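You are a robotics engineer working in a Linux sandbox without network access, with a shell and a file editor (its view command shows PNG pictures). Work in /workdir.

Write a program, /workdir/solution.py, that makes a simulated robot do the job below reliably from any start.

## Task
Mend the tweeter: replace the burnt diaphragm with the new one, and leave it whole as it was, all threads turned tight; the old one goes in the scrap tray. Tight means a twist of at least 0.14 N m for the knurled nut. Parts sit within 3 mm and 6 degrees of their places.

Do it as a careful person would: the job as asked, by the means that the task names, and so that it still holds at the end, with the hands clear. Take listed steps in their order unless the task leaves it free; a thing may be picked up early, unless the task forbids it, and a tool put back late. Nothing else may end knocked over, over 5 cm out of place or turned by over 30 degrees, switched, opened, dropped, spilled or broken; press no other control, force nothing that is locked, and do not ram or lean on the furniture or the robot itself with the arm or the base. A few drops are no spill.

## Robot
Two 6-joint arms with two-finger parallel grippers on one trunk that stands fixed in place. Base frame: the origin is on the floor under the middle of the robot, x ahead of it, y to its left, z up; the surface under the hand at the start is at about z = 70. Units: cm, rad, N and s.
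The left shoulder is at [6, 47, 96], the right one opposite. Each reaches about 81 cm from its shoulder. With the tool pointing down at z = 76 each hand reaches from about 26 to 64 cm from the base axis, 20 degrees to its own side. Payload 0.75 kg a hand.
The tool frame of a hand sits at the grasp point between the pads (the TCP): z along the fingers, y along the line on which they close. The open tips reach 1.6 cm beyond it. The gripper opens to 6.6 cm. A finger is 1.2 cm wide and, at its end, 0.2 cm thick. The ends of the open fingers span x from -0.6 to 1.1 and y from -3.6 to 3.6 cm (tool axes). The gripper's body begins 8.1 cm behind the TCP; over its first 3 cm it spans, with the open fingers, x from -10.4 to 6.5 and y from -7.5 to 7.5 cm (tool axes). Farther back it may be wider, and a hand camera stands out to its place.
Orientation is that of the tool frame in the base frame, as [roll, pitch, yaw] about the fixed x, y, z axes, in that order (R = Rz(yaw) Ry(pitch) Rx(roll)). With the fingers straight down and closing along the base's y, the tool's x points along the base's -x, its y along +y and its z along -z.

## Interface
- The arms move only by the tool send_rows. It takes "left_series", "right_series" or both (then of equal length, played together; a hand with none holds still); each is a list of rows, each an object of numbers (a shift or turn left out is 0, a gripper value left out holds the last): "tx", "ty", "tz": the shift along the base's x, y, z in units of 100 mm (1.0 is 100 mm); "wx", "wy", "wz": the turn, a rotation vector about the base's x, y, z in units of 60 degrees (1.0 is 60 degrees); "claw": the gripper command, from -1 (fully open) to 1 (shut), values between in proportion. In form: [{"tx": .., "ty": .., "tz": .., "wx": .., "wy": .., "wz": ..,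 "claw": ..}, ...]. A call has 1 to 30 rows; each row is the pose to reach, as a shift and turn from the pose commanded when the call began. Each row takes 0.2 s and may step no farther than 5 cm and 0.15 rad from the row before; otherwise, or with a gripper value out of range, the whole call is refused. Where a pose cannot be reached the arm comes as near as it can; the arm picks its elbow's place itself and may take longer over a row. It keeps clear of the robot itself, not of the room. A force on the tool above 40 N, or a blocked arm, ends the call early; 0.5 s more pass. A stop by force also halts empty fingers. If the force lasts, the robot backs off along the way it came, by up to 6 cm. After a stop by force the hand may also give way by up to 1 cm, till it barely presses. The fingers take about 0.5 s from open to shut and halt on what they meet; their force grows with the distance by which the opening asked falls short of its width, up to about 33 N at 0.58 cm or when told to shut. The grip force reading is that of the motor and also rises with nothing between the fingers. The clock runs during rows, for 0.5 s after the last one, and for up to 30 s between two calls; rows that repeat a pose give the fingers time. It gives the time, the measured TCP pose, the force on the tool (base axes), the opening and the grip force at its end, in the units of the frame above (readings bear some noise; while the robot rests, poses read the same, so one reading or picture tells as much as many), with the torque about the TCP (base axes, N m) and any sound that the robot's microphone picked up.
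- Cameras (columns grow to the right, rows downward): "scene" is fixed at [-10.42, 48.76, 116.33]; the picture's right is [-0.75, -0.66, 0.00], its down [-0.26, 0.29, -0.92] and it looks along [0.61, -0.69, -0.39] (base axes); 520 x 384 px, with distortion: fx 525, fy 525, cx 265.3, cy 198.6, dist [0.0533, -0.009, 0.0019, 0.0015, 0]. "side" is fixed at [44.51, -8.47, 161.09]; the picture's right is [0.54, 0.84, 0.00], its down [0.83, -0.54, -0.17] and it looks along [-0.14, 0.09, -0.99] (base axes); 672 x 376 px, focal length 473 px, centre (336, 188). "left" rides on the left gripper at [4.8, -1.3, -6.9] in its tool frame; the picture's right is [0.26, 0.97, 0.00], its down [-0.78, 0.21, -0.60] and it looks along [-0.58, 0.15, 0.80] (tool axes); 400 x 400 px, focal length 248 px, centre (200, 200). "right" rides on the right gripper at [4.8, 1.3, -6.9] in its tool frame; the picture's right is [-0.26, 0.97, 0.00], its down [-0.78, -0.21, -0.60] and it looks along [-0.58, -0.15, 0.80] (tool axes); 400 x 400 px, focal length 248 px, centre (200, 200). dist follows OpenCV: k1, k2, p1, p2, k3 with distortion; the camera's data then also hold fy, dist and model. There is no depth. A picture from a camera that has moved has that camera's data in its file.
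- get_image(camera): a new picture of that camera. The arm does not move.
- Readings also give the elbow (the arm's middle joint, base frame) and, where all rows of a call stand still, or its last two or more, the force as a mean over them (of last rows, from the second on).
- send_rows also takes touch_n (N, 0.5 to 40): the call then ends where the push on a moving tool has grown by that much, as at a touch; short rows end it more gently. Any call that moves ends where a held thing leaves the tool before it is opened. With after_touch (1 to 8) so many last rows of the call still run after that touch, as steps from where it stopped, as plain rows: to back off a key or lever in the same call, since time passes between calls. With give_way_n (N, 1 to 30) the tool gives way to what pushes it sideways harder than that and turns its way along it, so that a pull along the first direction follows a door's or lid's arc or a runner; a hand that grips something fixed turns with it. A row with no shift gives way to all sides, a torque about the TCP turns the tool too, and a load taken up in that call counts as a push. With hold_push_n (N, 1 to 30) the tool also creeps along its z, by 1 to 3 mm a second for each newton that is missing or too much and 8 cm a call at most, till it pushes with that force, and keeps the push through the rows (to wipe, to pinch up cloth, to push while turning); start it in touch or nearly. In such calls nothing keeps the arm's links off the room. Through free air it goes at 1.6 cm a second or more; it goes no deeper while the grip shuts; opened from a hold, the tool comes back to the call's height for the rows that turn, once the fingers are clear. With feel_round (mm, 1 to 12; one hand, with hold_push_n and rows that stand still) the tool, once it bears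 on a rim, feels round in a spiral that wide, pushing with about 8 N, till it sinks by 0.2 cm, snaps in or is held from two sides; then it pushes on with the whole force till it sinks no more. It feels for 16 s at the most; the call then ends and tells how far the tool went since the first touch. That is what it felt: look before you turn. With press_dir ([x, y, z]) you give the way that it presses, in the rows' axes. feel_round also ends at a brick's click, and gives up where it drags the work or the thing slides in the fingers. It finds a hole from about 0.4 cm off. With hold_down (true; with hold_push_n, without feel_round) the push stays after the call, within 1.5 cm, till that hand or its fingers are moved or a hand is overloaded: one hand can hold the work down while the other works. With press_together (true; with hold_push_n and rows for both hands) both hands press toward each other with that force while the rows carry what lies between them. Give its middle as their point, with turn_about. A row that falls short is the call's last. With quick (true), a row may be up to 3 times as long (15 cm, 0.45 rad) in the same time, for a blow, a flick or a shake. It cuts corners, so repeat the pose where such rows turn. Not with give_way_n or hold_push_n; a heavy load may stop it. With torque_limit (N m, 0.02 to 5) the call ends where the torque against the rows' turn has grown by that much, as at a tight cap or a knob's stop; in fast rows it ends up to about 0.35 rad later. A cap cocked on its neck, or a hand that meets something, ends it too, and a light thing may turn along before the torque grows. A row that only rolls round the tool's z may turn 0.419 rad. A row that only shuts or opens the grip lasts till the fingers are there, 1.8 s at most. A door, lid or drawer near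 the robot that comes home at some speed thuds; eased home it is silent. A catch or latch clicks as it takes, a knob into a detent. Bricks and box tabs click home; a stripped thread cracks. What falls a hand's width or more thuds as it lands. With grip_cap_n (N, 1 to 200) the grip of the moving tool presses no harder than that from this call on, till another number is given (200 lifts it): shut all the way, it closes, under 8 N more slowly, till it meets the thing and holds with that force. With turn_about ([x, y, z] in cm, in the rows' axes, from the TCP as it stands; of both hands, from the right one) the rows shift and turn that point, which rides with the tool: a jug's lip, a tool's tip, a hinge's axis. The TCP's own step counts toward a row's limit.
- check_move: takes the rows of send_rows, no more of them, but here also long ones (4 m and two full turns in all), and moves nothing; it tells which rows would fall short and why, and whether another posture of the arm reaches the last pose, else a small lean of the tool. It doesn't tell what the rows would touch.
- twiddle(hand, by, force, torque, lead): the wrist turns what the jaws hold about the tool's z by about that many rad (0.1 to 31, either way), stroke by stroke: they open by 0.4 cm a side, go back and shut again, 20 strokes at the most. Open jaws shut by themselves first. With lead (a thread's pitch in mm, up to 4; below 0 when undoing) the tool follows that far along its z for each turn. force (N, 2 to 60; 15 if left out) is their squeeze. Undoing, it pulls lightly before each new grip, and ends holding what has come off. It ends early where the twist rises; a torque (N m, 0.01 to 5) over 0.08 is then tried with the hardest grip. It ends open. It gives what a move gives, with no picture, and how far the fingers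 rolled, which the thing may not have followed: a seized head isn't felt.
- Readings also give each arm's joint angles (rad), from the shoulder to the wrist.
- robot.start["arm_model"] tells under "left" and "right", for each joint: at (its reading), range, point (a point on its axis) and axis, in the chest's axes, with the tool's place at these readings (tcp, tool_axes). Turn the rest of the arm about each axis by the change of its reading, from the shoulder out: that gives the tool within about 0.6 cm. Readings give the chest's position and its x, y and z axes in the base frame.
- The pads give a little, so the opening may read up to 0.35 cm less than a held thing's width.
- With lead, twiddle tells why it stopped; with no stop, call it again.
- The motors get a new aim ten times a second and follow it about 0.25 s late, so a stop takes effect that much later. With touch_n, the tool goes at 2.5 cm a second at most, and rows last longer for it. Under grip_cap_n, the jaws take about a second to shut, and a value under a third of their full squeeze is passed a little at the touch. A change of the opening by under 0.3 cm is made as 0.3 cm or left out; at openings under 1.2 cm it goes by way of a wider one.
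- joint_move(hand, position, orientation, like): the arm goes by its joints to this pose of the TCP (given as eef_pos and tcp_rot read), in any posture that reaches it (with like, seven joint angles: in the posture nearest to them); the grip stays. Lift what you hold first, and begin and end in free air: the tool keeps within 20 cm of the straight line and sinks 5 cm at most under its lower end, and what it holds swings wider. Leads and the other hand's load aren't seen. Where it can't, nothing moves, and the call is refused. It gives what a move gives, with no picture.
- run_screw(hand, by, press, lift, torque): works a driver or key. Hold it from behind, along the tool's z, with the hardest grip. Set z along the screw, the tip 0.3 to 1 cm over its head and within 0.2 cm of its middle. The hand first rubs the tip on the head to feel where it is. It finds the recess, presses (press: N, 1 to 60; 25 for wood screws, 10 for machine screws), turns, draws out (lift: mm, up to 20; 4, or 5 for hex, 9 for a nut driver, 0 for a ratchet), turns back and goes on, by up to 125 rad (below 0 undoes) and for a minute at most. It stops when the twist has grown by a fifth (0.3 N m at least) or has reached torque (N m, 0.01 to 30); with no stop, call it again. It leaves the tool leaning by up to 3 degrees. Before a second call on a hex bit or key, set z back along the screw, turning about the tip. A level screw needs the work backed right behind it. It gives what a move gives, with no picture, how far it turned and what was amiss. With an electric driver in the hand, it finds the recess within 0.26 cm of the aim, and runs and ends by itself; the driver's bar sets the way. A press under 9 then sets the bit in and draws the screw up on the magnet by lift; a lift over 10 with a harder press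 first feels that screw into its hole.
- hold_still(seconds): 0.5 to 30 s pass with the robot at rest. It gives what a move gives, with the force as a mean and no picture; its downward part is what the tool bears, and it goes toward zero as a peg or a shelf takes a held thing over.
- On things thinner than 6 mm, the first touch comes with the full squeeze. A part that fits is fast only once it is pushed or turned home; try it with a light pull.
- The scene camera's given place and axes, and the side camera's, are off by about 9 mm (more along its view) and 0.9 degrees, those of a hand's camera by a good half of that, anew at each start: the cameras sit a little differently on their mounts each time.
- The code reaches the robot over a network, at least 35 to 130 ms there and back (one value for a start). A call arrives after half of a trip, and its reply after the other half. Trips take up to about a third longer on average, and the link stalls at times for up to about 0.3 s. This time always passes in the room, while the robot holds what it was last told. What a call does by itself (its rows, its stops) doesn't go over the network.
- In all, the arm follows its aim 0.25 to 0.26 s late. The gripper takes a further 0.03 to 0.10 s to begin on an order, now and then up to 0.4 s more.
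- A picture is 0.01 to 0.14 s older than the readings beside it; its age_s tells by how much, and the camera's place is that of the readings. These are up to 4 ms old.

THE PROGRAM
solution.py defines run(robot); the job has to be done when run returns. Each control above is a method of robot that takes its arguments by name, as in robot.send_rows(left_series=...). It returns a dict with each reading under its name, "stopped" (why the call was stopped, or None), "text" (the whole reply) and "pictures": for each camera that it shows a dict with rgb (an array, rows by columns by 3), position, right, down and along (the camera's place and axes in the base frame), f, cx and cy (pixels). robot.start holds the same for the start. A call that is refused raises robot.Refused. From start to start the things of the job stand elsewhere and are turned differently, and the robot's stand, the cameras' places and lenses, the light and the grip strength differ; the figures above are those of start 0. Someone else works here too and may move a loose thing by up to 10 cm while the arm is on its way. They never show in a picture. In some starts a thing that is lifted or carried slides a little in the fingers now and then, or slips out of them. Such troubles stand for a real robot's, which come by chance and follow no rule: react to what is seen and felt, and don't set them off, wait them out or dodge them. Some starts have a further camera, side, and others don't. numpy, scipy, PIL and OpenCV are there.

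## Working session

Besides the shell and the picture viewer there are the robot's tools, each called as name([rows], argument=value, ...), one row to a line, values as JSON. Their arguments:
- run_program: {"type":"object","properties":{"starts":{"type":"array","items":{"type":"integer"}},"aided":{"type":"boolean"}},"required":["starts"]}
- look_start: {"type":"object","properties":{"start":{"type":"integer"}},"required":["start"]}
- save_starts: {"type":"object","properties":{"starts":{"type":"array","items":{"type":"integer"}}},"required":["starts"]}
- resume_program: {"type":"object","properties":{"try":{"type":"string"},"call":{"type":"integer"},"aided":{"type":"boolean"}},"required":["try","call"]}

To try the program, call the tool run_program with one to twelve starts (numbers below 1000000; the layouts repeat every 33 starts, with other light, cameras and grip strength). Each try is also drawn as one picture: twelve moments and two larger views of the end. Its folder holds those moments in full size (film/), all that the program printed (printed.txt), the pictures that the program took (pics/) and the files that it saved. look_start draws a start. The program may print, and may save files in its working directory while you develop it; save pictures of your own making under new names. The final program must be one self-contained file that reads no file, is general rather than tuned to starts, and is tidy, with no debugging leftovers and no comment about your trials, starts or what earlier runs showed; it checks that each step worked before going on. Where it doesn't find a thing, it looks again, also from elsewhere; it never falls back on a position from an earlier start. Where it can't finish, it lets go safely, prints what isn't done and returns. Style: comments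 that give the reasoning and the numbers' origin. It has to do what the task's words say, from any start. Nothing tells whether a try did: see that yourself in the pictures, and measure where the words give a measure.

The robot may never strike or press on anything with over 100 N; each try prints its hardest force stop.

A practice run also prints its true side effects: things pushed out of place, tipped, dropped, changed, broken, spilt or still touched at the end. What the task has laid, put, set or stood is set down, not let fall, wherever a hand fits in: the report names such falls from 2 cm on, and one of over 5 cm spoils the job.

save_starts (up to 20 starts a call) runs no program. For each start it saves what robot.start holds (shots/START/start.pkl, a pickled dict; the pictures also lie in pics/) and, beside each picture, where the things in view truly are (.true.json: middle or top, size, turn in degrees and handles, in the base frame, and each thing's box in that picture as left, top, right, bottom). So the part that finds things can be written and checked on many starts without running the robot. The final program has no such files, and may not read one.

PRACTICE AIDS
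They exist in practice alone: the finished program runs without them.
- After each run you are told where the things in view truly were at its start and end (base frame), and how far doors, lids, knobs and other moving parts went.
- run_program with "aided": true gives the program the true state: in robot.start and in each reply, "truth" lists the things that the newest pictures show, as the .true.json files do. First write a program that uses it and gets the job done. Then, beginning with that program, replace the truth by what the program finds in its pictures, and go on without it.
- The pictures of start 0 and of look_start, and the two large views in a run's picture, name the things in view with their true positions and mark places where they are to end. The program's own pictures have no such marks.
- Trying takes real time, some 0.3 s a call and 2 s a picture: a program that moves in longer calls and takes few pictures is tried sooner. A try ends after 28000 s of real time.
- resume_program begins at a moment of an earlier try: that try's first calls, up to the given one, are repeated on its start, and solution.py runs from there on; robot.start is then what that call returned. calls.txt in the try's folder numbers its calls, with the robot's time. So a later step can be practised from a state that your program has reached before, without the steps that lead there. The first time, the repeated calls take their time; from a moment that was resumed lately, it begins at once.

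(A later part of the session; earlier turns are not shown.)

```bash
cd /workdir; cat src/e_room.py
```

```text
# ---------------------------------------------------------------- the things and the room

PLAY = 1.15             # how much wider the fingers open; they come down within 3 mm of their aim
MOST_LEAN = 0.66        # rad; beyond it the hand's body or its camera meets the board


class Kind:
    """The shape of a thing, with its frame in the middle of its foot, and how it is held.
    It is made of upright pieces as skin() takes them; the first gives its outline and height."""

    def __init__(self, edges, hold, *pieces):
        self.half, self.corner, self.height = np.array(pieces[0][0]), pieces[0][1], pieces[0][3]
        self.edges, self.pieces, self.colours = edges, pieces, [piece[4] for piece in pieces]
        self.round = self.half[0] == self.half[1]
        self.solids = [prism(rounded(half, corner, 0.5)[0], bottom, top) for half, corner, bottom, top, _ in pieces]
        self.hull, self.skin = np.vstack(self.solids), skin(pieces, 0.22 if self.round else 0.5)
        self.top = self.hull[:, 2].max()
        outline = rounded(self.half, self.corner, 0.5)[0]
        self.foot = lifted(np.r_[outline, 0.5 * outline[::3], [(0, 0)]], 0.0)
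        self.hold = hold                    # the fingertips' height above its foot
        self.width = 2 * self.half[0]
        self.opening = self.width + PLAY
        self.grasps, self.costs = map(np.array, zip(*self.ways_to_hold()))

    def ways_to_hold(self):
        """Tool poses in its frame, with a cost for each. A flat part is held across its
        width, its middle at the middle of the pads; a lean about the line on which they close
        gains reach and leaves them flat on its sides."""
        tips = UP * self.hold
        if self.round:
            return [(downward(tips + UP * TIP, yaw), 0.0) for yaw in np.arange(12) * np.pi / 6]
        return [(turned(downward(tips + UP * TIP, yaw) @ pose((-0.3, 0, 0)), (lean, 0, 0), tips), 15 * abs(lean))
                for yaw in (np.pi / 2, -np.pi / 2) for lean in (0, 0.08, -0.08, 0.16, -0.16, 0.26, -0.26, 0.36, -0.36)]

    def ways_to_pick(self):
        """Tool poses in its frame for when it lies askew, each with the width held and a cost.
        A flat part that stands on edge is taken by its faces, beside the dome."""
        middle, pads = (self.pieces[0][2] + self.height) / 2, pose((-0.35, 0, 0))
        for spin in np.arange(0, 2 * np.pi, np.pi / 12 if self.round else np.pi):
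            for lean in np.arange(-3.1, 3.1, 0.06) if self.round else np.arange(-1.56, 1.6, 0.06):
                for along in (0,) if self.round else (0, 1.2, -1.2, 2.2, -2.2):
                    held = flat(0, 0, middle, spin) @ pose((0, along, 0), turn((lean, 0, 0))) @ downward((0, 0, 0), np.pi / 2)
                    for depth in (0.55, 0.3, 0.1):
                        yield shifted(held, (depth - TIP) * held[:3, 2]) @ pads, self.width, 0.5 * abs(along) - 4 * depth
        for point in () if self.round else rounded((1.2, 2.8), 0.6, 0.6)[0]:
            for heading in np.arange(0, 2 * np.pi, np.pi / 12):
                for way in (1, -1):
                    held = flat(*point, middle, heading) @ pose(R=turn((way * np.pi / 2, 0, 0))) @ pose(UP * -TIP)
                    if abs(point[1]) > 2.1 and outside(held[:3, 3], self.half, self.corner) > 0:
                        yield held @ pads, self.height, 0.0


def disc(radius, bottom, top, colour):
    return (radius, radius), radius, bottom, top, colour


DOME = disc(1.9, FLANGE, 0.95, like_grey), disc(1.4, 0.95, 1.4, like_grey), disc(0.7, 1.4, 1.7, like_grey)
NEW = Kind(diaphragm_edges, 0.2, (PART_HALF, PART_CORNER, 0, FLANGE, like_red), *DOME)
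BURNT = Kind(diaphragm_edges, 0.2, (PART_HALF, PART_CORNER, 0, FLANGE, like_brown), *DOME)
COVER = Kind(cover_edges, 0.45, (PART_HALF, PART_CORNER, 0, COVER_HEIGHT, like_black),
             (LABEL_HALF, 0.1, COVER_HEIGHT, COVER_HEIGHT + 0.01, like_white))
NUT = Kind(nut_edges, 0.35, disc(NUT_RADIUS, COLLAR_HEIGHT, NUT_HEIGHT, like_brass),
           disc(COLLAR_RADIUS, 0, COLLAR_HEIGHT, like_brass), disc(HOLE_RADIUS, -0.01, NUT_HEIGHT + 0.01, like_hole))
TRAY = Kind(tray_edges, 0.0, (TRAY_HALF, TRAY_CORNER, 0, TRAY_HEIGHT, like_yellow))

STUDS, ASIDE, IN_TRAY, ASKEW, HELD = "on the studs", "aside", "in the tray", "askew", "in the hand"


class Thing:
    def __init__(self, name, kind, seat=None, place=ASIDE):
        self.name, self.kind, self.seat, self.place = name, kind, seat, place
        self.rest = seat if place == STUDS else None    # its pose when no hand has it
        self.arm = self.grasp = self.grip = None        # else the arm, the grasp, its pose in the tool
        self.width = None                               # and the width held
        self.last = np.eye(4)                           # where it was before it was lost
        self.fell = False                               # since a hand last set it down
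        self.failed = []                                # the side of each hand that missed it

    @property
    def pose(self):
        return self.arm.tool() @ self.grip if self.place == HELD else self.rest

    def lies(self, T, place):
        self.rest, self.place, self.arm, self.grip = T, place, None, None

    def held(self, arm, grasp):
        """The fingers have shut on it, and so have centred it."""
        self.grip = inv(arm.tool()) @ self.rest
        self.grip[1, 3] -= apply(self.grip, UP * self.kind.height / 2)[1]
        self.arm, self.grasp, self.width, self.place, self.fell = arm, grasp, arm.width, HELD, False

    def lose(self):
        self.last = self.last if self.pose is None else self.pose
        self.fell = self.fell or self.place in (HELD, ASKEW)
        self.lies(None, ASIDE)

    def is_seated(self):
        """Within the task's 3 mm and 6 degrees of its place on the studs."""
        return (self.place == STUDS and np.abs((self.rest - self.seat)[:3, 3]).max() < 0.3
                and (self.kind.round or abs(wrap(yaw_of(self.rest), np.pi)) < 0.1))


def way_out(tool):
    """The steepest way along which open fingers leave what is between them."""
    way = UP - tool[2, 1] * tool[:3, 1]
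    return way / np.linalg.norm(way)


class Room:
    """What stands where, and what follows from that for seeing and for moving."""

    def __init__(self):
        self.tray = Thing("scrap tray", TRAY)
        self.new = Thing("new diaphragm", NEW, flat(0, 0, STEEL_TOP))
        self.burnt = Thing("burnt diaphragm", BURNT, flat(0, 0, STEEL_TOP), STUDS)
        self.cover = Thing("cover", COVER, flat(0, 0, STEEL_TOP + FLANGE), STUDS)
        self.nuts = [Thing(name, NUT, flat(0, y, STEEL_TOP + FLANGE + COVER_HEIGHT), STUDS)
                     for name, y in (("right nut", -STUD_Y), ("left nut", STUD_Y))]
        self.things = [self.tray, self.new, self.burnt, self.cover] + self.nuts
        self.taken = []     # spots where something unseen was in the way

    def known(self, skip=()):
        return [thing for thing in self.things if thing.pose is not None and thing not in skip]

    def solids(self, skip=(), above=-np.inf, magnet=True):
        """Convex pieces of all that reaches above a height, and so may hide what lies there."""
        solids = [prism(circle(STUD_RADIUS + 0.05, 8, (0, y))[0], STEEL_TOP, STUD_TOP) for y in (-STUD_Y, STUD_Y)]
        if magnet:
            solids += [prism(circle(MAGNET_RADIUS, 24)[0], PLATE_TOP, STEEL_TOP),
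                       prism(rounded((CLEAT_HALF, CLEAT_HALF), 2.5, 1.0)[0], 0.0, CLEAT_TOP)]
        solids += [apply(thing.pose, solid) for thing in self.known(skip) for solid in thing.kind.solids]
        return [np.c_[solid[:, :2], np.maximum(solid[:, 2], above)] for solid in solids
                if solid[:, 2].max() > above + 0.2]

    def gap(self, points, base, skip=(), tweeter=True, close=False):
        """The least distance from each set of points to anything in the room. Each thing, and
        the pair of studs, counts as a plain block unless it is to be measured close."""
        x, z = points[..., 0], points[..., 2]
        gap = (LEAFLET_FOOT + LEAFLET_LEAN * z - x) / np.hypot(1, LEAFLET_LEAN) - 0.5
        # The robot's own platform ends at x = 18.4 and z = 83.5 of its frame.
        gap = np.minimum(gap, np.maximum(x - base[0] - 18.4, z - base[2] - 83.5) - 0.5)
        boxes = [(thing.pose, half, corner, top if close else thing.kind.top)
                 for thing in self.known(skip) if thing.place != HELD and (tweeter or thing.place != STUDS)
                 for half, corner, _, top, _ in thing.kind.pieces[:None if close else 1]]
        if tweeter:
            boxes += [(np.eye(4), (CLEAT_HALF, CLEAT_HALF), 2.5, CLEAT_TOP),
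                      (np.eye(4), (MAGNET_RADIUS, MAGNET_RADIUS), MAGNET_RADIUS, STEEL_TOP)]
            # A stud is made thicker, lest it pass between the points.
            boxes += ([(flat(0, y), (0.5, 0.5), 0.5, STUD_TOP) for y in (-STUD_Y, STUD_Y)] if close
                      else [(np.eye(4), (STUD_RADIUS, STUD_Y + STUD_RADIUS), 0.0, STUD_TOP)])
        for T, half, corner, top in boxes:
            local = apply(inv(T), points)
            beside, z = outside(local, half, corner), local[..., 2]
            if close and T is self.tray.pose:
                beside = np.maximum(beside, np.minimum(-TRAY_WALL - beside, z - TRAY_FLOOR + 0.6))
            gap = np.minimum(gap, np.maximum(beside, np.maximum(z - top, -z - 0.3)))
        return gap.min(axis=-1)

    def is_at(self, thing, place):
        if place == STUDS:
            return thing.is_seated()
        if place == IN_TRAY and thing.place != HELD:
            foot = apply(inv(self.tray.pose) @ thing.pose, thing.kind.foot)
            return outside(foot, TRAY_HALF, TRAY_CORNER).max() < 0.2 and foot[:, 2].max() < 2 * TRAY_FLOOR + 0.4
        return thing.place in (ASIDE, IN_TRAY)

    def lying_at(self, thing, x, y, yaw):
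        """The pose and kind of place of a thing that lies there: on the board, on the table or
        in the tray, where only the burnt diaphragm may stay."""
        if thing is not self.tray and self.tray.pose is not None:
            if outside(apply(inv(self.tray.pose), (x, y, 0)), TRAY_HALF, TRAY_CORNER) < 0:
                return flat(x, y, TRAY_FLOOR, yaw), IN_TRAY if thing is self.burnt else ASKEW
        return flat(x, y, ground(np.array([x, y])), yaw), ASIDE

    def hand_gap(self, arm, thing, tools, points, place=ASKEW):
        """The least distance from points of the hand, at each of these poses, to other things."""
        points = points @ tools[..., :3, :3].swapaxes(-1, -2) + tools[..., None, :3, 3]
        return self.gap(points, arm.origin(), [thing], place != STUDS, place in (IN_TRAY, ASKEW))

    def strain(self, arm, thing, poses, place):
        """A cost for holding a thing at each pose with each of its grasps: infinite where the
        arm can't, else rising as its reach, its wrist's range or the room runs short."""
        tools = np.asarray(poses)[None] @ thing.kind.grasps[:, None]
        slack = arm.slack(tools)
        gap = self.hand_gap(arm, thing, tools, np.r_[finger_points(thing.kind.opening), body_points(2)], place)
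        roll = np.abs(arm.roll_for(tools))
        cost = (thing.kind.costs[:, None] + 0.8 * np.maximum(3 - slack, 0) ** 2 + 4 * np.maximum(1.2 - gap, 0) ** 2
                + 0.1 * roll ** 2)
        # A lean of 6 degrees, which the pads and the soft wrist still bear, gains the last 2.3 cm.
        reserve = np.min([slack - LEAST_SLACK + 2.3, gap, 5 * (2.85 - roll)], axis=0)
        # What was just possible before the grip has to stay so after the next picture.
        return np.where(reserve > (-0.25 if thing.place == HELD else 0), cost, np.inf)

    def free_spots(self, thing, base):
        """Poses on the bare board, and a cost for each: near the tweeter is best, with room
        for fingers round the neighbours."""
        yaws = [0.0] if thing.kind.round else np.arange(12) * np.pi / 6
        poses = np.array([flat(x, y, 0, yaw) for x in np.arange(BOARD_FRONT, LEAFLET_FOOT, 0.8)
                          for y in np.arange(-BOARD_SIDE, BOARD_SIDE, 1.0) for yaw in yaws])
        points = thing.kind.foot @ poses[:, :3, :3].swapaxes(1, 2) + poses[:, None, :3, 3]
        rim = np.minimum(points[..., 0] - BOARD_FRONT, BOARD_SIDE - np.abs(points[..., 1])).min(axis=1)
        gap = self.gap(points, base, [thing])
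        cost = 0.1 * np.linalg.norm(poses[:, :2, 3], axis=1) + np.maximum(2.5 - gap, 0) ** 2 + np.maximum(1.5 - rim, 0) ** 2
        # A flat part may stand out over the board's rim by a fifth of its width.
        free = (gap > 0.85) & (rim > (0.3 if thing.kind.round else -1.0))
        for spot in self.taken:
            cost += 10 * np.maximum(10 - np.linalg.norm(poses[:, :2, 3] - spot, axis=1), 0)
        return poses[free], cost[free]

    def targets(self, thing, place):
        """The poses that a thing may take in the tray or on the studs."""
        if place == IN_TRAY:
            return [self.tray.pose @ flat(0, 0, TRAY_FLOOR, yaw) for yaw in np.arange(4) * np.pi / 2]
        # The cover goes back the way round that it was; the diaphragm's ends are alike.
        turns = 12 if thing.kind.round else 1 if thing is self.cover else 2
        return [thing.seat @ flat(0, 0, 0, yaw) for yaw in np.arange(turns) * 2 * np.pi / turns]

    def plan(self, arms, thing, place):
        """The arm, grasp, target and kind of place for a thing's next move. Where no arm
        reaches both ends well, it is first laid on a spot that both arms reach."""
        def strains(poses, at):
            return np.array([self.strain(arm, thing, poses, at) for arm in arms])

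        relay = 3.0
        taking = strains([thing.pose], thing.place)
        for k, arm in enumerate(arms):
            taking[k] += relay * thing.failed.count(arm.side)
        if thing.place == HELD:
            taking[:] = np.inf
            taking[arms.index(thing.arm), thing.grasp] = 0
        final = STUDS if place == ASIDE else place
        targets = self.targets(thing, final)
        ending = strains(targets, final)
        ways = [] if place == ASIDE else [(taking + ending, targets, final)]
        if place == ASIDE or ways[0][0].min() > relay:
            spots, cost = self.free_spots(thing, arms[0].origin())
            if len(spots):
                there = strains(spots, ASIDE)
                onward = (there + ending.min(axis=2, keepdims=True)).min(axis=(0, 1))
                if place == ASIDE and min(arm.slack(downward(UP * 6, 0)) for arm in arms) < 2:
                    # One arm barely reaches the tweeter: keep the strip that both reach free.
                    shared = np.min([arm.slack(spots @ downward(UP * 2, 0)) for arm in arms], axis=0)
                    cost = cost + 1.5 * np.clip(shared + 4, 0, 4)
                if thing.kind is NUT and self.cover.place == STUDS and place == ASIDE:
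                    # The cover needs most room, so it has the first choice.
                    kept = inv(self.plan(arms, self.cover, ASIDE)[2])
                    cost = cost + 3 * np.maximum(3.5 - outside(apply(kept, spots[:, :3, 3]), PART_HALF, PART_CORNER), 0) ** 2
                ways.append((taking + there + onward + cost + relay, spots, ASIDE))
        total, poses, at = min(ways, key=lambda way: way[0].min(), default=(np.array(np.inf), None, None))
        if not np.isfinite(total.min()):
            raise Trouble(f"no hand can bring the {thing.name} {place}")
        a, g, p = np.unravel_index(total.argmin(), total.shape)
        return arms[a], g, poses[p], at


    def leaning_strain(self, arm, thing, tools, width):
        """Like strain, for a hand that may lean so far that its body comes near things."""
        fingers, body = finger_points(width + PLAY), body_points(7)
        slack, roll = arm.slack(tools), arm.roll_for(tools)
        gap = np.minimum(self.hand_gap(arm, thing, tools, fingers), self.hand_gap(arm, thing, tools, body) - 1.0)
        cost = 0.8 * np.maximum(3 - slack, 0) ** 2 + 4 * np.maximum(1.0 - gap, 0) ** 2 + 0.1 * roll ** 2
        clear = (gap > 0.05) & (lowest(tools, body) > ground(tools[:, :3, 3]) + 0.7)
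        return np.where(clear & (slack > LEAST_SLACK) & (np.abs(roll) < 2.6), cost, np.inf)

    def plan_pick(self, arms, thing):
        """The arm, the tool's pose and the width held for a thing that lies askew: as nearly
        square to it as the hand can lean. None if no hand can take it."""
        grasps, widths, costs = map(np.array, zip(*thing.kind.ways_to_pick()))
        tools = thing.pose @ grasps
        leans, tilts = np.arccos(-grasps[:, 2, 2]), np.arccos(-tools[:, 2, 2])
        # What is left when the hand has leaned the other way counts most. A grasp that has
        # failed would fail again, so each failure shuffles the choice more.
        costs += (40 * np.maximum(leans - MOST_LEAN + 0.15, 0) + 6 * np.minimum(leans, MOST_LEAN) ** 2 + 4 * tilts ** 2
                  + len(thing.failed) * np.random.default_rng(len(thing.failed)).random(len(costs)))
        plans = []
        for width in set(widths):
            tips = np.vstack([finger_corners(width + PLAY, sign)[:3] for sign in (1, -1)])
            fit = (widths == width) & (tilts < MOST_LEAN + 0.03) & (lowest(tools, tips) > ground(thing.pose[:3, 3]) - 0.05)
            ways = [np.array([shifted(tool, rise * way_out(tool)) for tool in tools[fit]]).reshape(-1, 4, 4)
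                    for rise in (0, 1.5, 3.0, 4.5)]
            for arm in arms:
                total = costs[fit] + np.max([self.leaning_strain(arm, thing, way, width) for way in ways], axis=0)
                k = arm.cheapest(ways[0], total)
                if k is not None:
                    plans.append((total[k], arm, ways[0][k], width))
        return min(plans, key=lambda plan: plan[0])[1:] if plans else None

    def plan_righting(self, arm, thing, grip, width):
        """A pose on a free spot, as near to level as may be, for a thing held in this way."""
        kind = thing.kind
        spots, costs = self.free_spots(thing, arm.origin())
        if kind.round:
            spots = (spots[::2, None] @ np.array([flat(0, 0, 0, k * np.pi / 6) for k in range(12)])).reshape(-1, 4, 4)
            costs = np.repeat(costs[::2], 12)
        if thing is self.burnt:
            spots, costs = np.array(list(spots) + self.targets(thing, IN_TRAY)), np.r_[costs, [8.0] * 4]
        spots, costs = spots[np.argsort(costs)[:2500]], np.sort(costs)[:2500]
        axis, needed = np.cross(UP, grip[:3, 2]), np.arccos(-grip[2, 2])
        points = np.vstack([apply(grip, kind.hull)] + [finger_corners(width, sign)[:3] for sign in (1, -1)])
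        for most in (MOST_LEAN, 0.58, 0.5, 0.3):
            tool = downward((0, 0, 0), np.pi / 2) @ pose(R=turn(min(needed, most) * axis / (np.linalg.norm(axis) + 1e-9)))
            tool = shifted(tool, -np.r_[apply(tool @ grip, UP * kind.height / 2)[:2], lowest(tool, points)])
            total = costs + self.leaning_strain(arm, thing, spots @ tool, width)
            if kind.round and needed > most + 0.4:
                # It will need another turn, for which the hand leans to the other side.
                total += np.minimum(self.leaning_strain(arm, thing, spots @ flat(0, 0, 0, np.pi) @ tool, width), 15)
            k = arm.cheapest(spots @ tool, total)
            if k is not None:
                return spots[k] @ tool @ grip
        raise Trouble(f"there is no room to lay the {thing.name} level")

    def plan_drag(self, arms, thing):
        """The arm, the pose of its shut fingers on a thing's face (beside a dome) and the shift
        that gives the thing most room."""
        kind, T, base = thing.kind, thing.pose, arms[0].origin()
        foot = apply(T, kind.foot)
        shifts = np.array([turn(UP * heading) @ (length, 0, 0) for heading in np.arange(16) * np.pi / 8 for length in (1.5, 2.5, 4)])
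        gaps = np.array([self.gap(foot + share * shifts[:, None], base, [thing]) for share in (0.0, 0.3, 0.6, 1.0)])
        fit = (gaps.min(axis=0) > min(gaps[0, 0], 0.3) - 0.15) & (ground(T[:3, 3] + 1.3 * shifts) >= ground(T[:3, 3]))
        shift = shifts[np.where(fit, np.minimum(gaps[-1], 2.2) - 0.1 * np.linalg.norm(shifts, axis=1), -np.inf).argmax()]
        if kind.round:
            points = [apply(T, UP * kind.height / 2) + UP * (apply(T, kind.hull)[:, 2].max() - apply(T, UP * kind.height / 2)[2])]
        else:
            points = apply(T, [(0, 0, kind.height)] if kind is COVER else [(0, y, kind.height) for y in (-2.45, 2.45)])
        tools = np.array([downward(point + UP * TIP, yaw_of(T) + yaw) @ pose((-0.35, 0, 0)) for point in points for yaw in (0, np.pi)])
        for arm in arms if fit.any() and (kind.round or tilt_of(T) < 0.5) else ():
            ways = [np.array([arm.within_reach(shifted(tool, share * shift)) for tool in tools]) for share in (0, 1)]
            k = arm.cheapest(ways[0], sum(self.leaning_strain(arm, thing, way, -PLAY) for way in ways))
            if k is not None and tilt_of(ways[0][k]) > np.pi - 0.4:
                return arm, ways[0][k], shift
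        raise Trouble(f"no hand can take the {thing.name} as it lies")
```

```bash
cd /workdir; cat src/c_vision.py; cat m7.py; cat show.py
```

```text
# ---------------------------------------------------------------- fitting shapes to pictures

GAMMA = 2.2


class Picture:
    """A hand camera's picture, with the means to fit edge models to it."""

    def __init__(self, data):
        self.rgb = np.asarray(data["rgb"])
        self.smooth = cv2.GaussianBlur(self.rgb.astype(np.float32), (0, 0), 0.6)
        # A lens blurs light, not levels: only in linear light does an edge stay in its place.
        self.light = cv2.GaussianBlur((self.rgb.astype(np.float32) / 255) ** GAMMA, (0, 0), 0.6)
        self.size = np.array(self.rgb.shape[1::-1])
        self.f = float(data["f"])
        self.centre = np.array([data["cx"], data["cy"]]) - 0.5   # as an index of pixels
        self.camera = None                                        # its pose in the room

    def project(self, points):
        """Pixels of points that are given in the camera's frame."""
        return self.centre + self.f * points[..., :2] / np.maximum(points[..., 2:], 0.3)

    def mask(self, solids):
        """Where these convex solids (camera frame) lie in the picture, with a margin."""
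        mask = np.zeros(self.rgb.shape[:2], np.uint8)
        for solid in solids:
            if solid[:, 2].max() > 0.3:
                hull = cv2.convexHull(np.clip(self.project(solid), -3000, 3000).astype(np.int32))
                cv2.fillConvexPoly(mask, hull, 1)
        return cv2.dilate(mask, np.ones((5, 5), np.uint8)) > 0

    def shows(self, pixels, hidden):
        inside = ((pixels > 3) & (pixels < self.size - 4)).all(axis=-1)
        at = np.clip(np.round(pixels), 0, self.size - 1).astype(int)
        return inside if hidden is None else inside & ~hidden[at[..., 1], at[..., 0]]

    def trace(self, model, T, hidden):
        """The visible edge points of a thing at T (camera frame): pixels, outward normals,
        colour changes and how each moves along its normal with a twist of the thing."""
        table = model(inv(T)[:3, 3])
        points = apply(T, table[:, :3])
        pixels = self.project(points)
        seen = self.shows(pixels, hidden) & (points[:, 2] > 1.0)
        table, points, pixels = table[seen], points[seen], pixels[seen]
        along = self.project(points + 1e-3 * table[:, 3:6] @ T[:3, :3].T) - pixels
        outward = self.project(points + 1e-3 * table[:, 6:9] @ T[:3, :3].T) - pixels
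        normals = np.c_[along[:, 1], -along[:, 0]]
        normals /= np.linalg.norm(normals, axis=1)[:, None] + 1e-12
        normals *= np.where((normals * outward).sum(axis=1) < 0, -1, 1)[:, None]
        slope = np.c_[normals, -(normals * points[:, :2]).sum(axis=1) / points[:, 2]]
        slope = (slope * self.f / points[:, 2:]) @ T[:3, :3]
        return pixels, normals, table[:, 9:], np.c_[np.cross(table[:, :3], slope), slope]

    def nearest_edges(self, pixels, normals, changes, reach):
        """How far along each normal the likeliest edge lies, and its strength."""
        steps = np.arange(-reach - 1, reach + 1.01, 0.5)
        across = np.c_[-normals[:, 1], normals[:, 0]]
        light = 0
        for side in (-1, 0, 1):
            at = (pixels + side * across)[:, None] + steps[None, :, None] * normals[:, None]
            light = light + cv2.remap(self.light, at.astype(np.float32), None, cv2.INTER_LINEAR,
                                      borderMode=cv2.BORDER_REPLICATE) / 3
        levels = 255 * light ** (1 / GAMMA)
        change = (levels[:, 2:] - levels[:, :-2])[:, 1:-1]
        slope = np.linalg.norm(light[:, 2:] - light[:, :-2], axis=2)
        steps = steps[2:-2]
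        peaks = ((slope[:, 1:-1] >= slope[:, :-2]) & (slope[:, 1:-1] > slope[:, 2:])
                 & ((change * changes[:, None]).sum(axis=2) >= 0))
        strength = np.where(peaks, np.linalg.norm(change, axis=2), 0)
        rows, best = np.arange(len(pixels)), (strength * np.exp(-0.5 * (steps / (0.7 * reach)) ** 2)).argmax(axis=1)
        a, b, c = (slope[rows, best + k] for k in (0, 1, 2))
        offsets = steps[best] + 0.25 * np.clip((a - c) / np.minimum(a - 2 * b + c, -1e-9), -2, 2)
        return offsets, strength[rows, best]

    def fit(self, model, prior, covariance, hidden=None, start=None, reaches=(6, 4, 3, 2, 2), least=5):
        """Fits a thing's pose (camera frame) to the edges, held by what is known already.
        An edge has at least so many levels a pixel; the grain stays under 5."""
        T = prior if start is None else start
        weight = np.linalg.inv(covariance)
        fit = Fit(T, covariance, 0.0, 0)
        for reach in reaches:
            pixels, normals, changes, J = self.trace(model, T, hidden)
            if len(pixels) < 8:
                return Fit(T, covariance, 0.0, 0)
            offsets, strength = self.nearest_edges(pixels, normals, changes, reach)
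            found = strength > least
            known, step, scale = untwist(inv(prior) @ T), np.zeros(6), reach / 4
            for _ in range(5):
                # Cauchy weights; neighbours err alike, so a point counts as 0.5 px at best.
                w = found / (1 + ((offsets - J @ step) / scale) ** 2) / scale ** 2
                information = J.T @ (J * w[:, None]) + weight
                step = np.linalg.solve(information, J.T @ (w * offsets) - weight @ known)
            T = T @ twist(step)
            good = found & (np.abs(offsets - J @ step) < 0.8)
            fit = Fit(T, np.linalg.inv(information), float(good.mean()), len(good))
        return fit

    def search(self, model, starts, hidden, span):
        """Slides the model's edges over the picture from each start, by up to span pixels,
        and gives the pose that meets most edges."""
        blurred = cv2.GaussianBlur(self.smooth, (0, 0), 1.5)
        gx, gy = (cv2.Sobel(blurred, -1, *order) / 8 for order in ((1, 0), (0, 1)))
        if hidden is not None:
            gx[hidden], gy[hidden] = 0, 0
        grid = np.arange(-span, span + 1, 2)
        shifts = np.stack(np.meshgrid(grid, grid), axis=-1).reshape(-1, 1, 2)
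        best = (-np.inf, starts[0], np.zeros(2))
        for T in starts:
            pixels, normals, changes, _ = self.trace(model, T, None)
            if len(pixels) < 8:
                continue
            at = (pixels[None] + shifts).astype(np.float32)
            slope = (cv2.remap(gx, at, None, cv2.INTER_NEAREST) * normals[:, :1]
                     + cv2.remap(gy, at, None, cv2.INTER_NEAREST) * normals[:, 1:])
            signed = np.einsum("spc,pc->sp", slope, changes)
            meets = np.where(changes.any(axis=1), signed, np.abs(slope).sum(axis=2) - 3)
            score = np.clip(meets, -12, 12).mean(axis=1)
            if score.max() > best[0]:
                best = (score.max(), T, shifts[score.argmax(), 0])
        _, T, shift = best
        return shifted(T, np.r_[shift * T[2, 3] / self.f, 0])


def ramp(value, low, high):
    return np.clip((value - low) / (high - low), 0, 1)


# How much a colour looks like each thing's. Red, blue and light are logarithms of R/G, B/G
# and G, less those of the board's wood, which takes out the camera's cast and exposure.
def like_red(red, blue, light):
    return ramp(red, 0.1, 0.35)


def like_yellow(red, blue, light):
    return ramp(-blue, 0.2, 0.6)


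def like_brass(red, blue, light):
    return np.maximum(ramp(-blue, 0.12, 0.45), ramp(light, 0.25, 0.5))   # its face may glare


def like_black(red, blue, light):
    return ramp(blue - red, 0.1, 0.35) * ramp(-light, 0.15, 0.45)


def like_brown(red, blue, light):
    return ramp(red + 0.4 * np.maximum(blue, 0) - 0.12 * light, 0.1, 0.17) * ramp(-red, -0.45, -0.3)


def like_grey(red, blue, light):
    return ramp(blue - red, 0.05, 0.2)


def like_white(red, blue, light):
    return like_grey(red, blue, light) * ramp(light, -0.4, -0.1)


def like_hole(red, blue, light):
    """Darker than what is round it. It is small but tells much, so it counts several times."""
    return 3.5 * ramp(cv2.GaussianBlur(light, (0, 0), 5) - light, 0.15, 0.45)


def like_tweeter(red, blue, light):
    """Dark amid warm wood; the leaflet's drawings of it are dark amid cooler paper."""
    return (ramp(-light, 0.2, 0.7) - 2 * ramp(red - blue, -0.3, 0.3)) / 2


def log_colours(rgb):
    r, g, b = np.log(rgb + 8).transpose(2, 0, 1)
    return np.array([r - g, b - g, g])


class TopView:
    """A picture laid onto a level plane, to search it for things by colour and outline."""

    STEP = 0.25

    def __init__(self, picture, hidden, xs, ys, z):
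        self.grid = np.stack(np.meshgrid(np.arange(*xs, self.STEP), np.arange(*ys, self.STEP), [z],
                                         indexing="ij"), axis=-1)[:, :, 0]
        points = apply(inv(picture.camera), self.grid)
        pixels = picture.project(points)
        self.seen = picture.shows(pixels, hidden) & (points[..., 2] > 1)
        self.colours = log_colours(cv2.remap(picture.smooth, pixels.astype(np.float32), None, cv2.INTER_LINEAR))

    def spots(self, half, corner, likeness, ground, count=3):
        """The likeliest places (x, y, yaw) of a rounded rectangle that stands out from its
        surroundings. ground marks where most of the view is wood."""
        ground = self.seen & ground
        if ground.sum() < 400:
            return []
        like = likeness(*(self.colours - np.median(self.colours[:, ground], axis=1)[:, None, None]))
        like, seen = (like * self.seen).astype(np.float32), self.seen.astype(np.float32)
        reach = int((np.hypot(*half) + 2) / self.STEP)
        offsets = np.stack(np.meshgrid(*[np.arange(-reach, reach + 1) * self.STEP] * 2, indexing="ij"), axis=-1)
        yaws = [0.0] if half[0] == half[1] else np.arange(15) * np.pi / 15
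        scores = []
        for yaw in yaws:
            beyond = outside(offsets @ turn(UP * yaw)[:2, :2], half, corner)
            (inner, shown), (outer, around) = (
                [cv2.filter2D(field, -1, (zone / zone.sum()).astype(np.float32), borderType=cv2.BORDER_CONSTANT)
                 for field in (like, seen)] for zone in (beyond < 0, (beyond > 0.4) & (beyond < 1.9)))
            # What is partly hidden counts for less.
            scores.append((inner / np.maximum(shown, 0.2) - outer / np.maximum(around, 0.2)) * ramp(shown, 0.2, 0.9))
        scores, found = np.array(scores), []
        while len(found) < count and scores.max() > 0.2:
            k, i, j = np.unravel_index(scores.argmax(), scores.shape)
            found.append((*self.grid[i, j, :2], yaws[k]))
            scores[:, np.linalg.norm(self.grid - self.grid[i, j], axis=2) < half[1] + 1] = 0
        return found


class Sight:
    """What each pixel of a picture says for (1) or against (-1) each colour of a thing. Where
    known things lie, before it or behind it, a pixel counts for a third."""

    def __init__(self, picture, hidden, known, colours):
        self.picture = picture
        board = TopView(picture, hidden | known, (BOARD_FRONT, LEAFLET_FOOT), (-BOARD_SIDE, BOARD_SIDE), 0.0)
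        own = log_colours(picture.smooth)
        wood = np.median(board.colours[:, board.seen] if board.seen.sum() > 200 else own[:, ~hidden], axis=1)
        weight = np.where(hidden, 0, np.where(known, 1 / 3, 1))
        weight[[0, -1]] = weight[:, [0, -1]] = 0
        self.maps = np.array([weight * (2 * like(*(own - wood[:, None, None])) - 1) for like in colours] + [weight])

    def at(self, layers, points):
        """The maps' values at points of the camera's frame; the last map holds the weights."""
        pixels = np.clip(np.round(self.picture.project(points)), 0, self.picture.size - 1).astype(int)
        return self.maps[layers, pixels[..., 1], pixels[..., 0]]

    def support(self, patches, poses, layer=None):
        """The maps' sum over the pixels that a skin would cover at each of these poses."""
        T = inv(self.picture.camera) @ poses
        R = T[:, :3, :3].swapaxes(1, 2)
        points = patches[:, :3] @ R + T[:, None, :3, 3]
        areas = np.maximum(-(patches[:, 3:6] @ R * points).sum(axis=2), 0) / np.maximum(points[..., 2], 1) ** 3
        return (self.at(patches[:, 6].astype(int) if layer is None else layer, points) * areas).sum(axis=1)


def blobs(sights, size, count):
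    """The points over the board and round it where the pictures agree best on a blob of a
    thing's main colour and of this radius."""
    step = 0.4
    grid = np.stack(np.meshgrid(np.arange(BOARD_FRONT - 6, LEAFLET_FOOT, step),
                                np.arange(-BOARD_SIDE - 6, BOARD_SIDE + 6, step),
                                np.arange(0, STUD_TOP, 0.9), indexing="ij"), axis=-1)
    votes = sum(np.maximum(sight.at(0, apply(inv(sight.picture.camera), grid)), 0) for sight in sights)
    votes = cv2.GaussianBlur(votes, (0, 0), 0.7 * size / step) - cv2.GaussianBlur(votes, (0, 0), 1.5 * size / step)
    found = []
    while len(found) < count:
        found.append(grid[np.unravel_index(votes.argmax(), votes.shape)])
        votes[np.linalg.norm((grid - found[-1])[..., :2], axis=-1) < size + 1] = -np.inf
    return found


def match(sights, kind, near):
    """The pose, turned any way, in which a thing near a point best fits the pictures, and how
    surely it is there: 1 if all its pixels speak for it and all those round it against.
    Many random poses are tried; the best are then changed at random by less and less."""
    random, middle, size = np.random.default_rng(0), UP * kind.height / 2, kind.half[1]

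    def support(poses, patches=kind.skin, layer=None):
        return sum(sight.support(patches, poses, layer) for sight in sights)

    def varied(poses, turns, shifts):
        centres = poses[:, :3, :3] @ middle + poses[:, :3, 3] + random.normal(0, shifts, (len(poses), 3))
        poses[:, :3, :3] = turns @ poses[:, :3, :3]
        poses[:, :3, 3] = centres - poses[:, :3, :3] @ middle
        poses[:, 2, 3] += np.maximum(ground(centres) - 0.1 - lowest(poses, kind.hull), 0)
        return poses

    poses = varied(np.tile(pose(near - middle), (2500, 1, 1)), Rotation.random(2500, random).as_matrix(), size / 4)
    scores = np.concatenate([support(part) for part in np.split(poses, 10)])
    over = turned(np.eye(4), (0, np.pi, 0), middle)
    for count, step in zip(np.linspace(24, 4, 26).astype(int), np.geomspace(0.35, 0.015, 26)):
        poses = poses[np.argsort(-scores)[:count]]
        brood = varied(np.repeat(poses, 16, axis=0), turn(random.normal(0, step, (16 * count, 3))), step * size / 2)
        brood[0::16], brood[1::16] = poses, poses @ over
        scores = support(brood).reshape(count, 16)
        poses, scores = brood[16 * np.arange(count) + scores.argmax(axis=1)], scores.max(axis=1)
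    best = poses[[scores.argmax()]]
    grown = np.c_[middle + 1.25 * (kind.skin[:, :3] - middle), 1.25 ** 2 * kind.skin[:, 3:6]]
    inner, outer = support(best, layer=-1), support(best, grown, -1)
    within = scores.max() / (inner + 1e-6)
    around = (support(best, grown, 0) - support(best, layer=0)) / (np.abs(outer - inner) + 1e-6)
    return best[0], min(within[0], -around[0])


class Fit:
    """A fitted pose, its covariance, and the share and number of edge points behind it."""

    def __init__(self, T, covariance, share, count):
        self.pose, self.covariance, self.share, self.count = T, covariance, share, count


from ft import *
import time
def sights_of(f,ids):
    room=Room()
    for t,(n,pl,T) in zip(room.things,f['P'][-1]['things']): t.rest,t.place=T,pl
    thing=[t for t in room.things if t.name==f['name']][0]; out=[]
    for i in ids:
        p=f['P'][i]; P=pic(p); own=[apply(inv(p['mount']),s) for s in finger_solids(p['width'])]; to=inv(P.camera)
        if thing.kind is NUT: own+=[apply(to@t.pose,t.kind.hull) for t in room.known([thing]) if t.kind in(NUT,TRAY)]
        out.append(Sight(P,P.mask(own),P.mask([apply(to,s) for s in room.solids([thing])]),thing.kind.colours))
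    return room,thing,out
def one(f):
    room,thing,S=sights_of(f,range(len(f['P']))); t0=time.time(); kind=thing.kind
    cs=blobs(S,kind.half[1],3); k=int(np.argmin([np.linalg.norm((c-f['centre'])[:2]) for c in cs]))
    T,q=match(S,kind,cs[k]); c=apply(T,UP*kind.top/2)
    e=c-f['centre']; tl=np.degrees(tilt_of(T)); bad=np.linalg.norm(e[:2])>0.35 or abs(e[2])>0.45 or abs(tl-f['truth']['tilt'])>10
    T2,q2=match(S,kind,cs[0 if k else 1]); c2=apply(T2,UP*kind.top/2)
    if np.linalg.norm(c2-f['centre'])<2 or room.gap(c2[None],np.array([-60,0,0]),[thing])<0.2: q2=0
    return bad or q2>0.3,f"{f['id']:5s}{f['name'][:5]} c{k} off{np.linalg.norm(cs[k]-f['centre']):.1f} e{e} t{tl:.0f}/{f['truth']['tilt']} q{q:.2f} | {q2:.2f}",T,(q,q2,time.time()-t0)
if __name__=='__main__':
    from multiprocessing import Pool
    F=[f for f in pickle.load(open('v/falls.pkl','rb')) if len(f['P'])>=4 and f['id'] not in('11.2','11.3','11.4')]
    with Pool(2) as p: R=p.map(one,F)
    for bad,s,_,_ in R:
        if bad or '-a' in sys.argv: print(s,'BAD'*int(bad))
    Q=np.array([r[3] for r in R if not r[0]]); print(len(R),sum(r[0] for r in R),'bad; q,q2,t pct',np.percentile(Q,[0,10,50,90,100],axis=0).T)
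    pickle.dump({f['id']:r[2] for f,r in zip(F,R)},open('v/fit6.pkl','wb'))
import sys,pickle,cv2,numpy as np
from sheet import sheet
# show.py run cols scale ids... [-c x0,y0,x1,y1] [-n]
a=sys.argv[1:]; crop=None; plain='-n' in a
if plain: a.remove('-n')
if '-c' in a: i=a.index('-c'); crop=list(map(int,a[i+1].split(','))); del a[i:i+2]
import glob
D=pickle.load(open(glob.glob('runs/'+a[0]+'*/dev.pkl')[0],'rb')); sc=float(a[2]); ims=[]
for i in map(int,a[3:]):
    p=D['pics'][i]; im=cv2.resize(p['rgb'][:,:,::-1],None,fx=sc,fy=sc,interpolation=cv2.INTER_CUBIC)
    last={f['name']:f for f in p['fits']}
    for k,f in enumerate(last.values()):
        if not plain:
            for u,v in f['px']: cv2.circle(im,(int((u+.5)*sc),int((v+.5)*sc)),1,[(0,255,0),(255,255,0),(255,0,255),(255,0,0)][k%4],-1)
    if crop: im=np.ascontiguousarray(im[int(crop[1]*sc):int(crop[3]*sc),int(crop[0]*sc):int(crop[2]*sc)])
    cv2.putText(im,f"{i%len(D['pics'])} {p['side'][0]} t={p['t']} "+' '.join(f"{n[:3]}{f['share']:.2f}" for n,f in last.items()),(4,14),0,.5,(0,255,255),1); ims.append(im)
sheet(ims,'v/a.png',int(a[1]))
```

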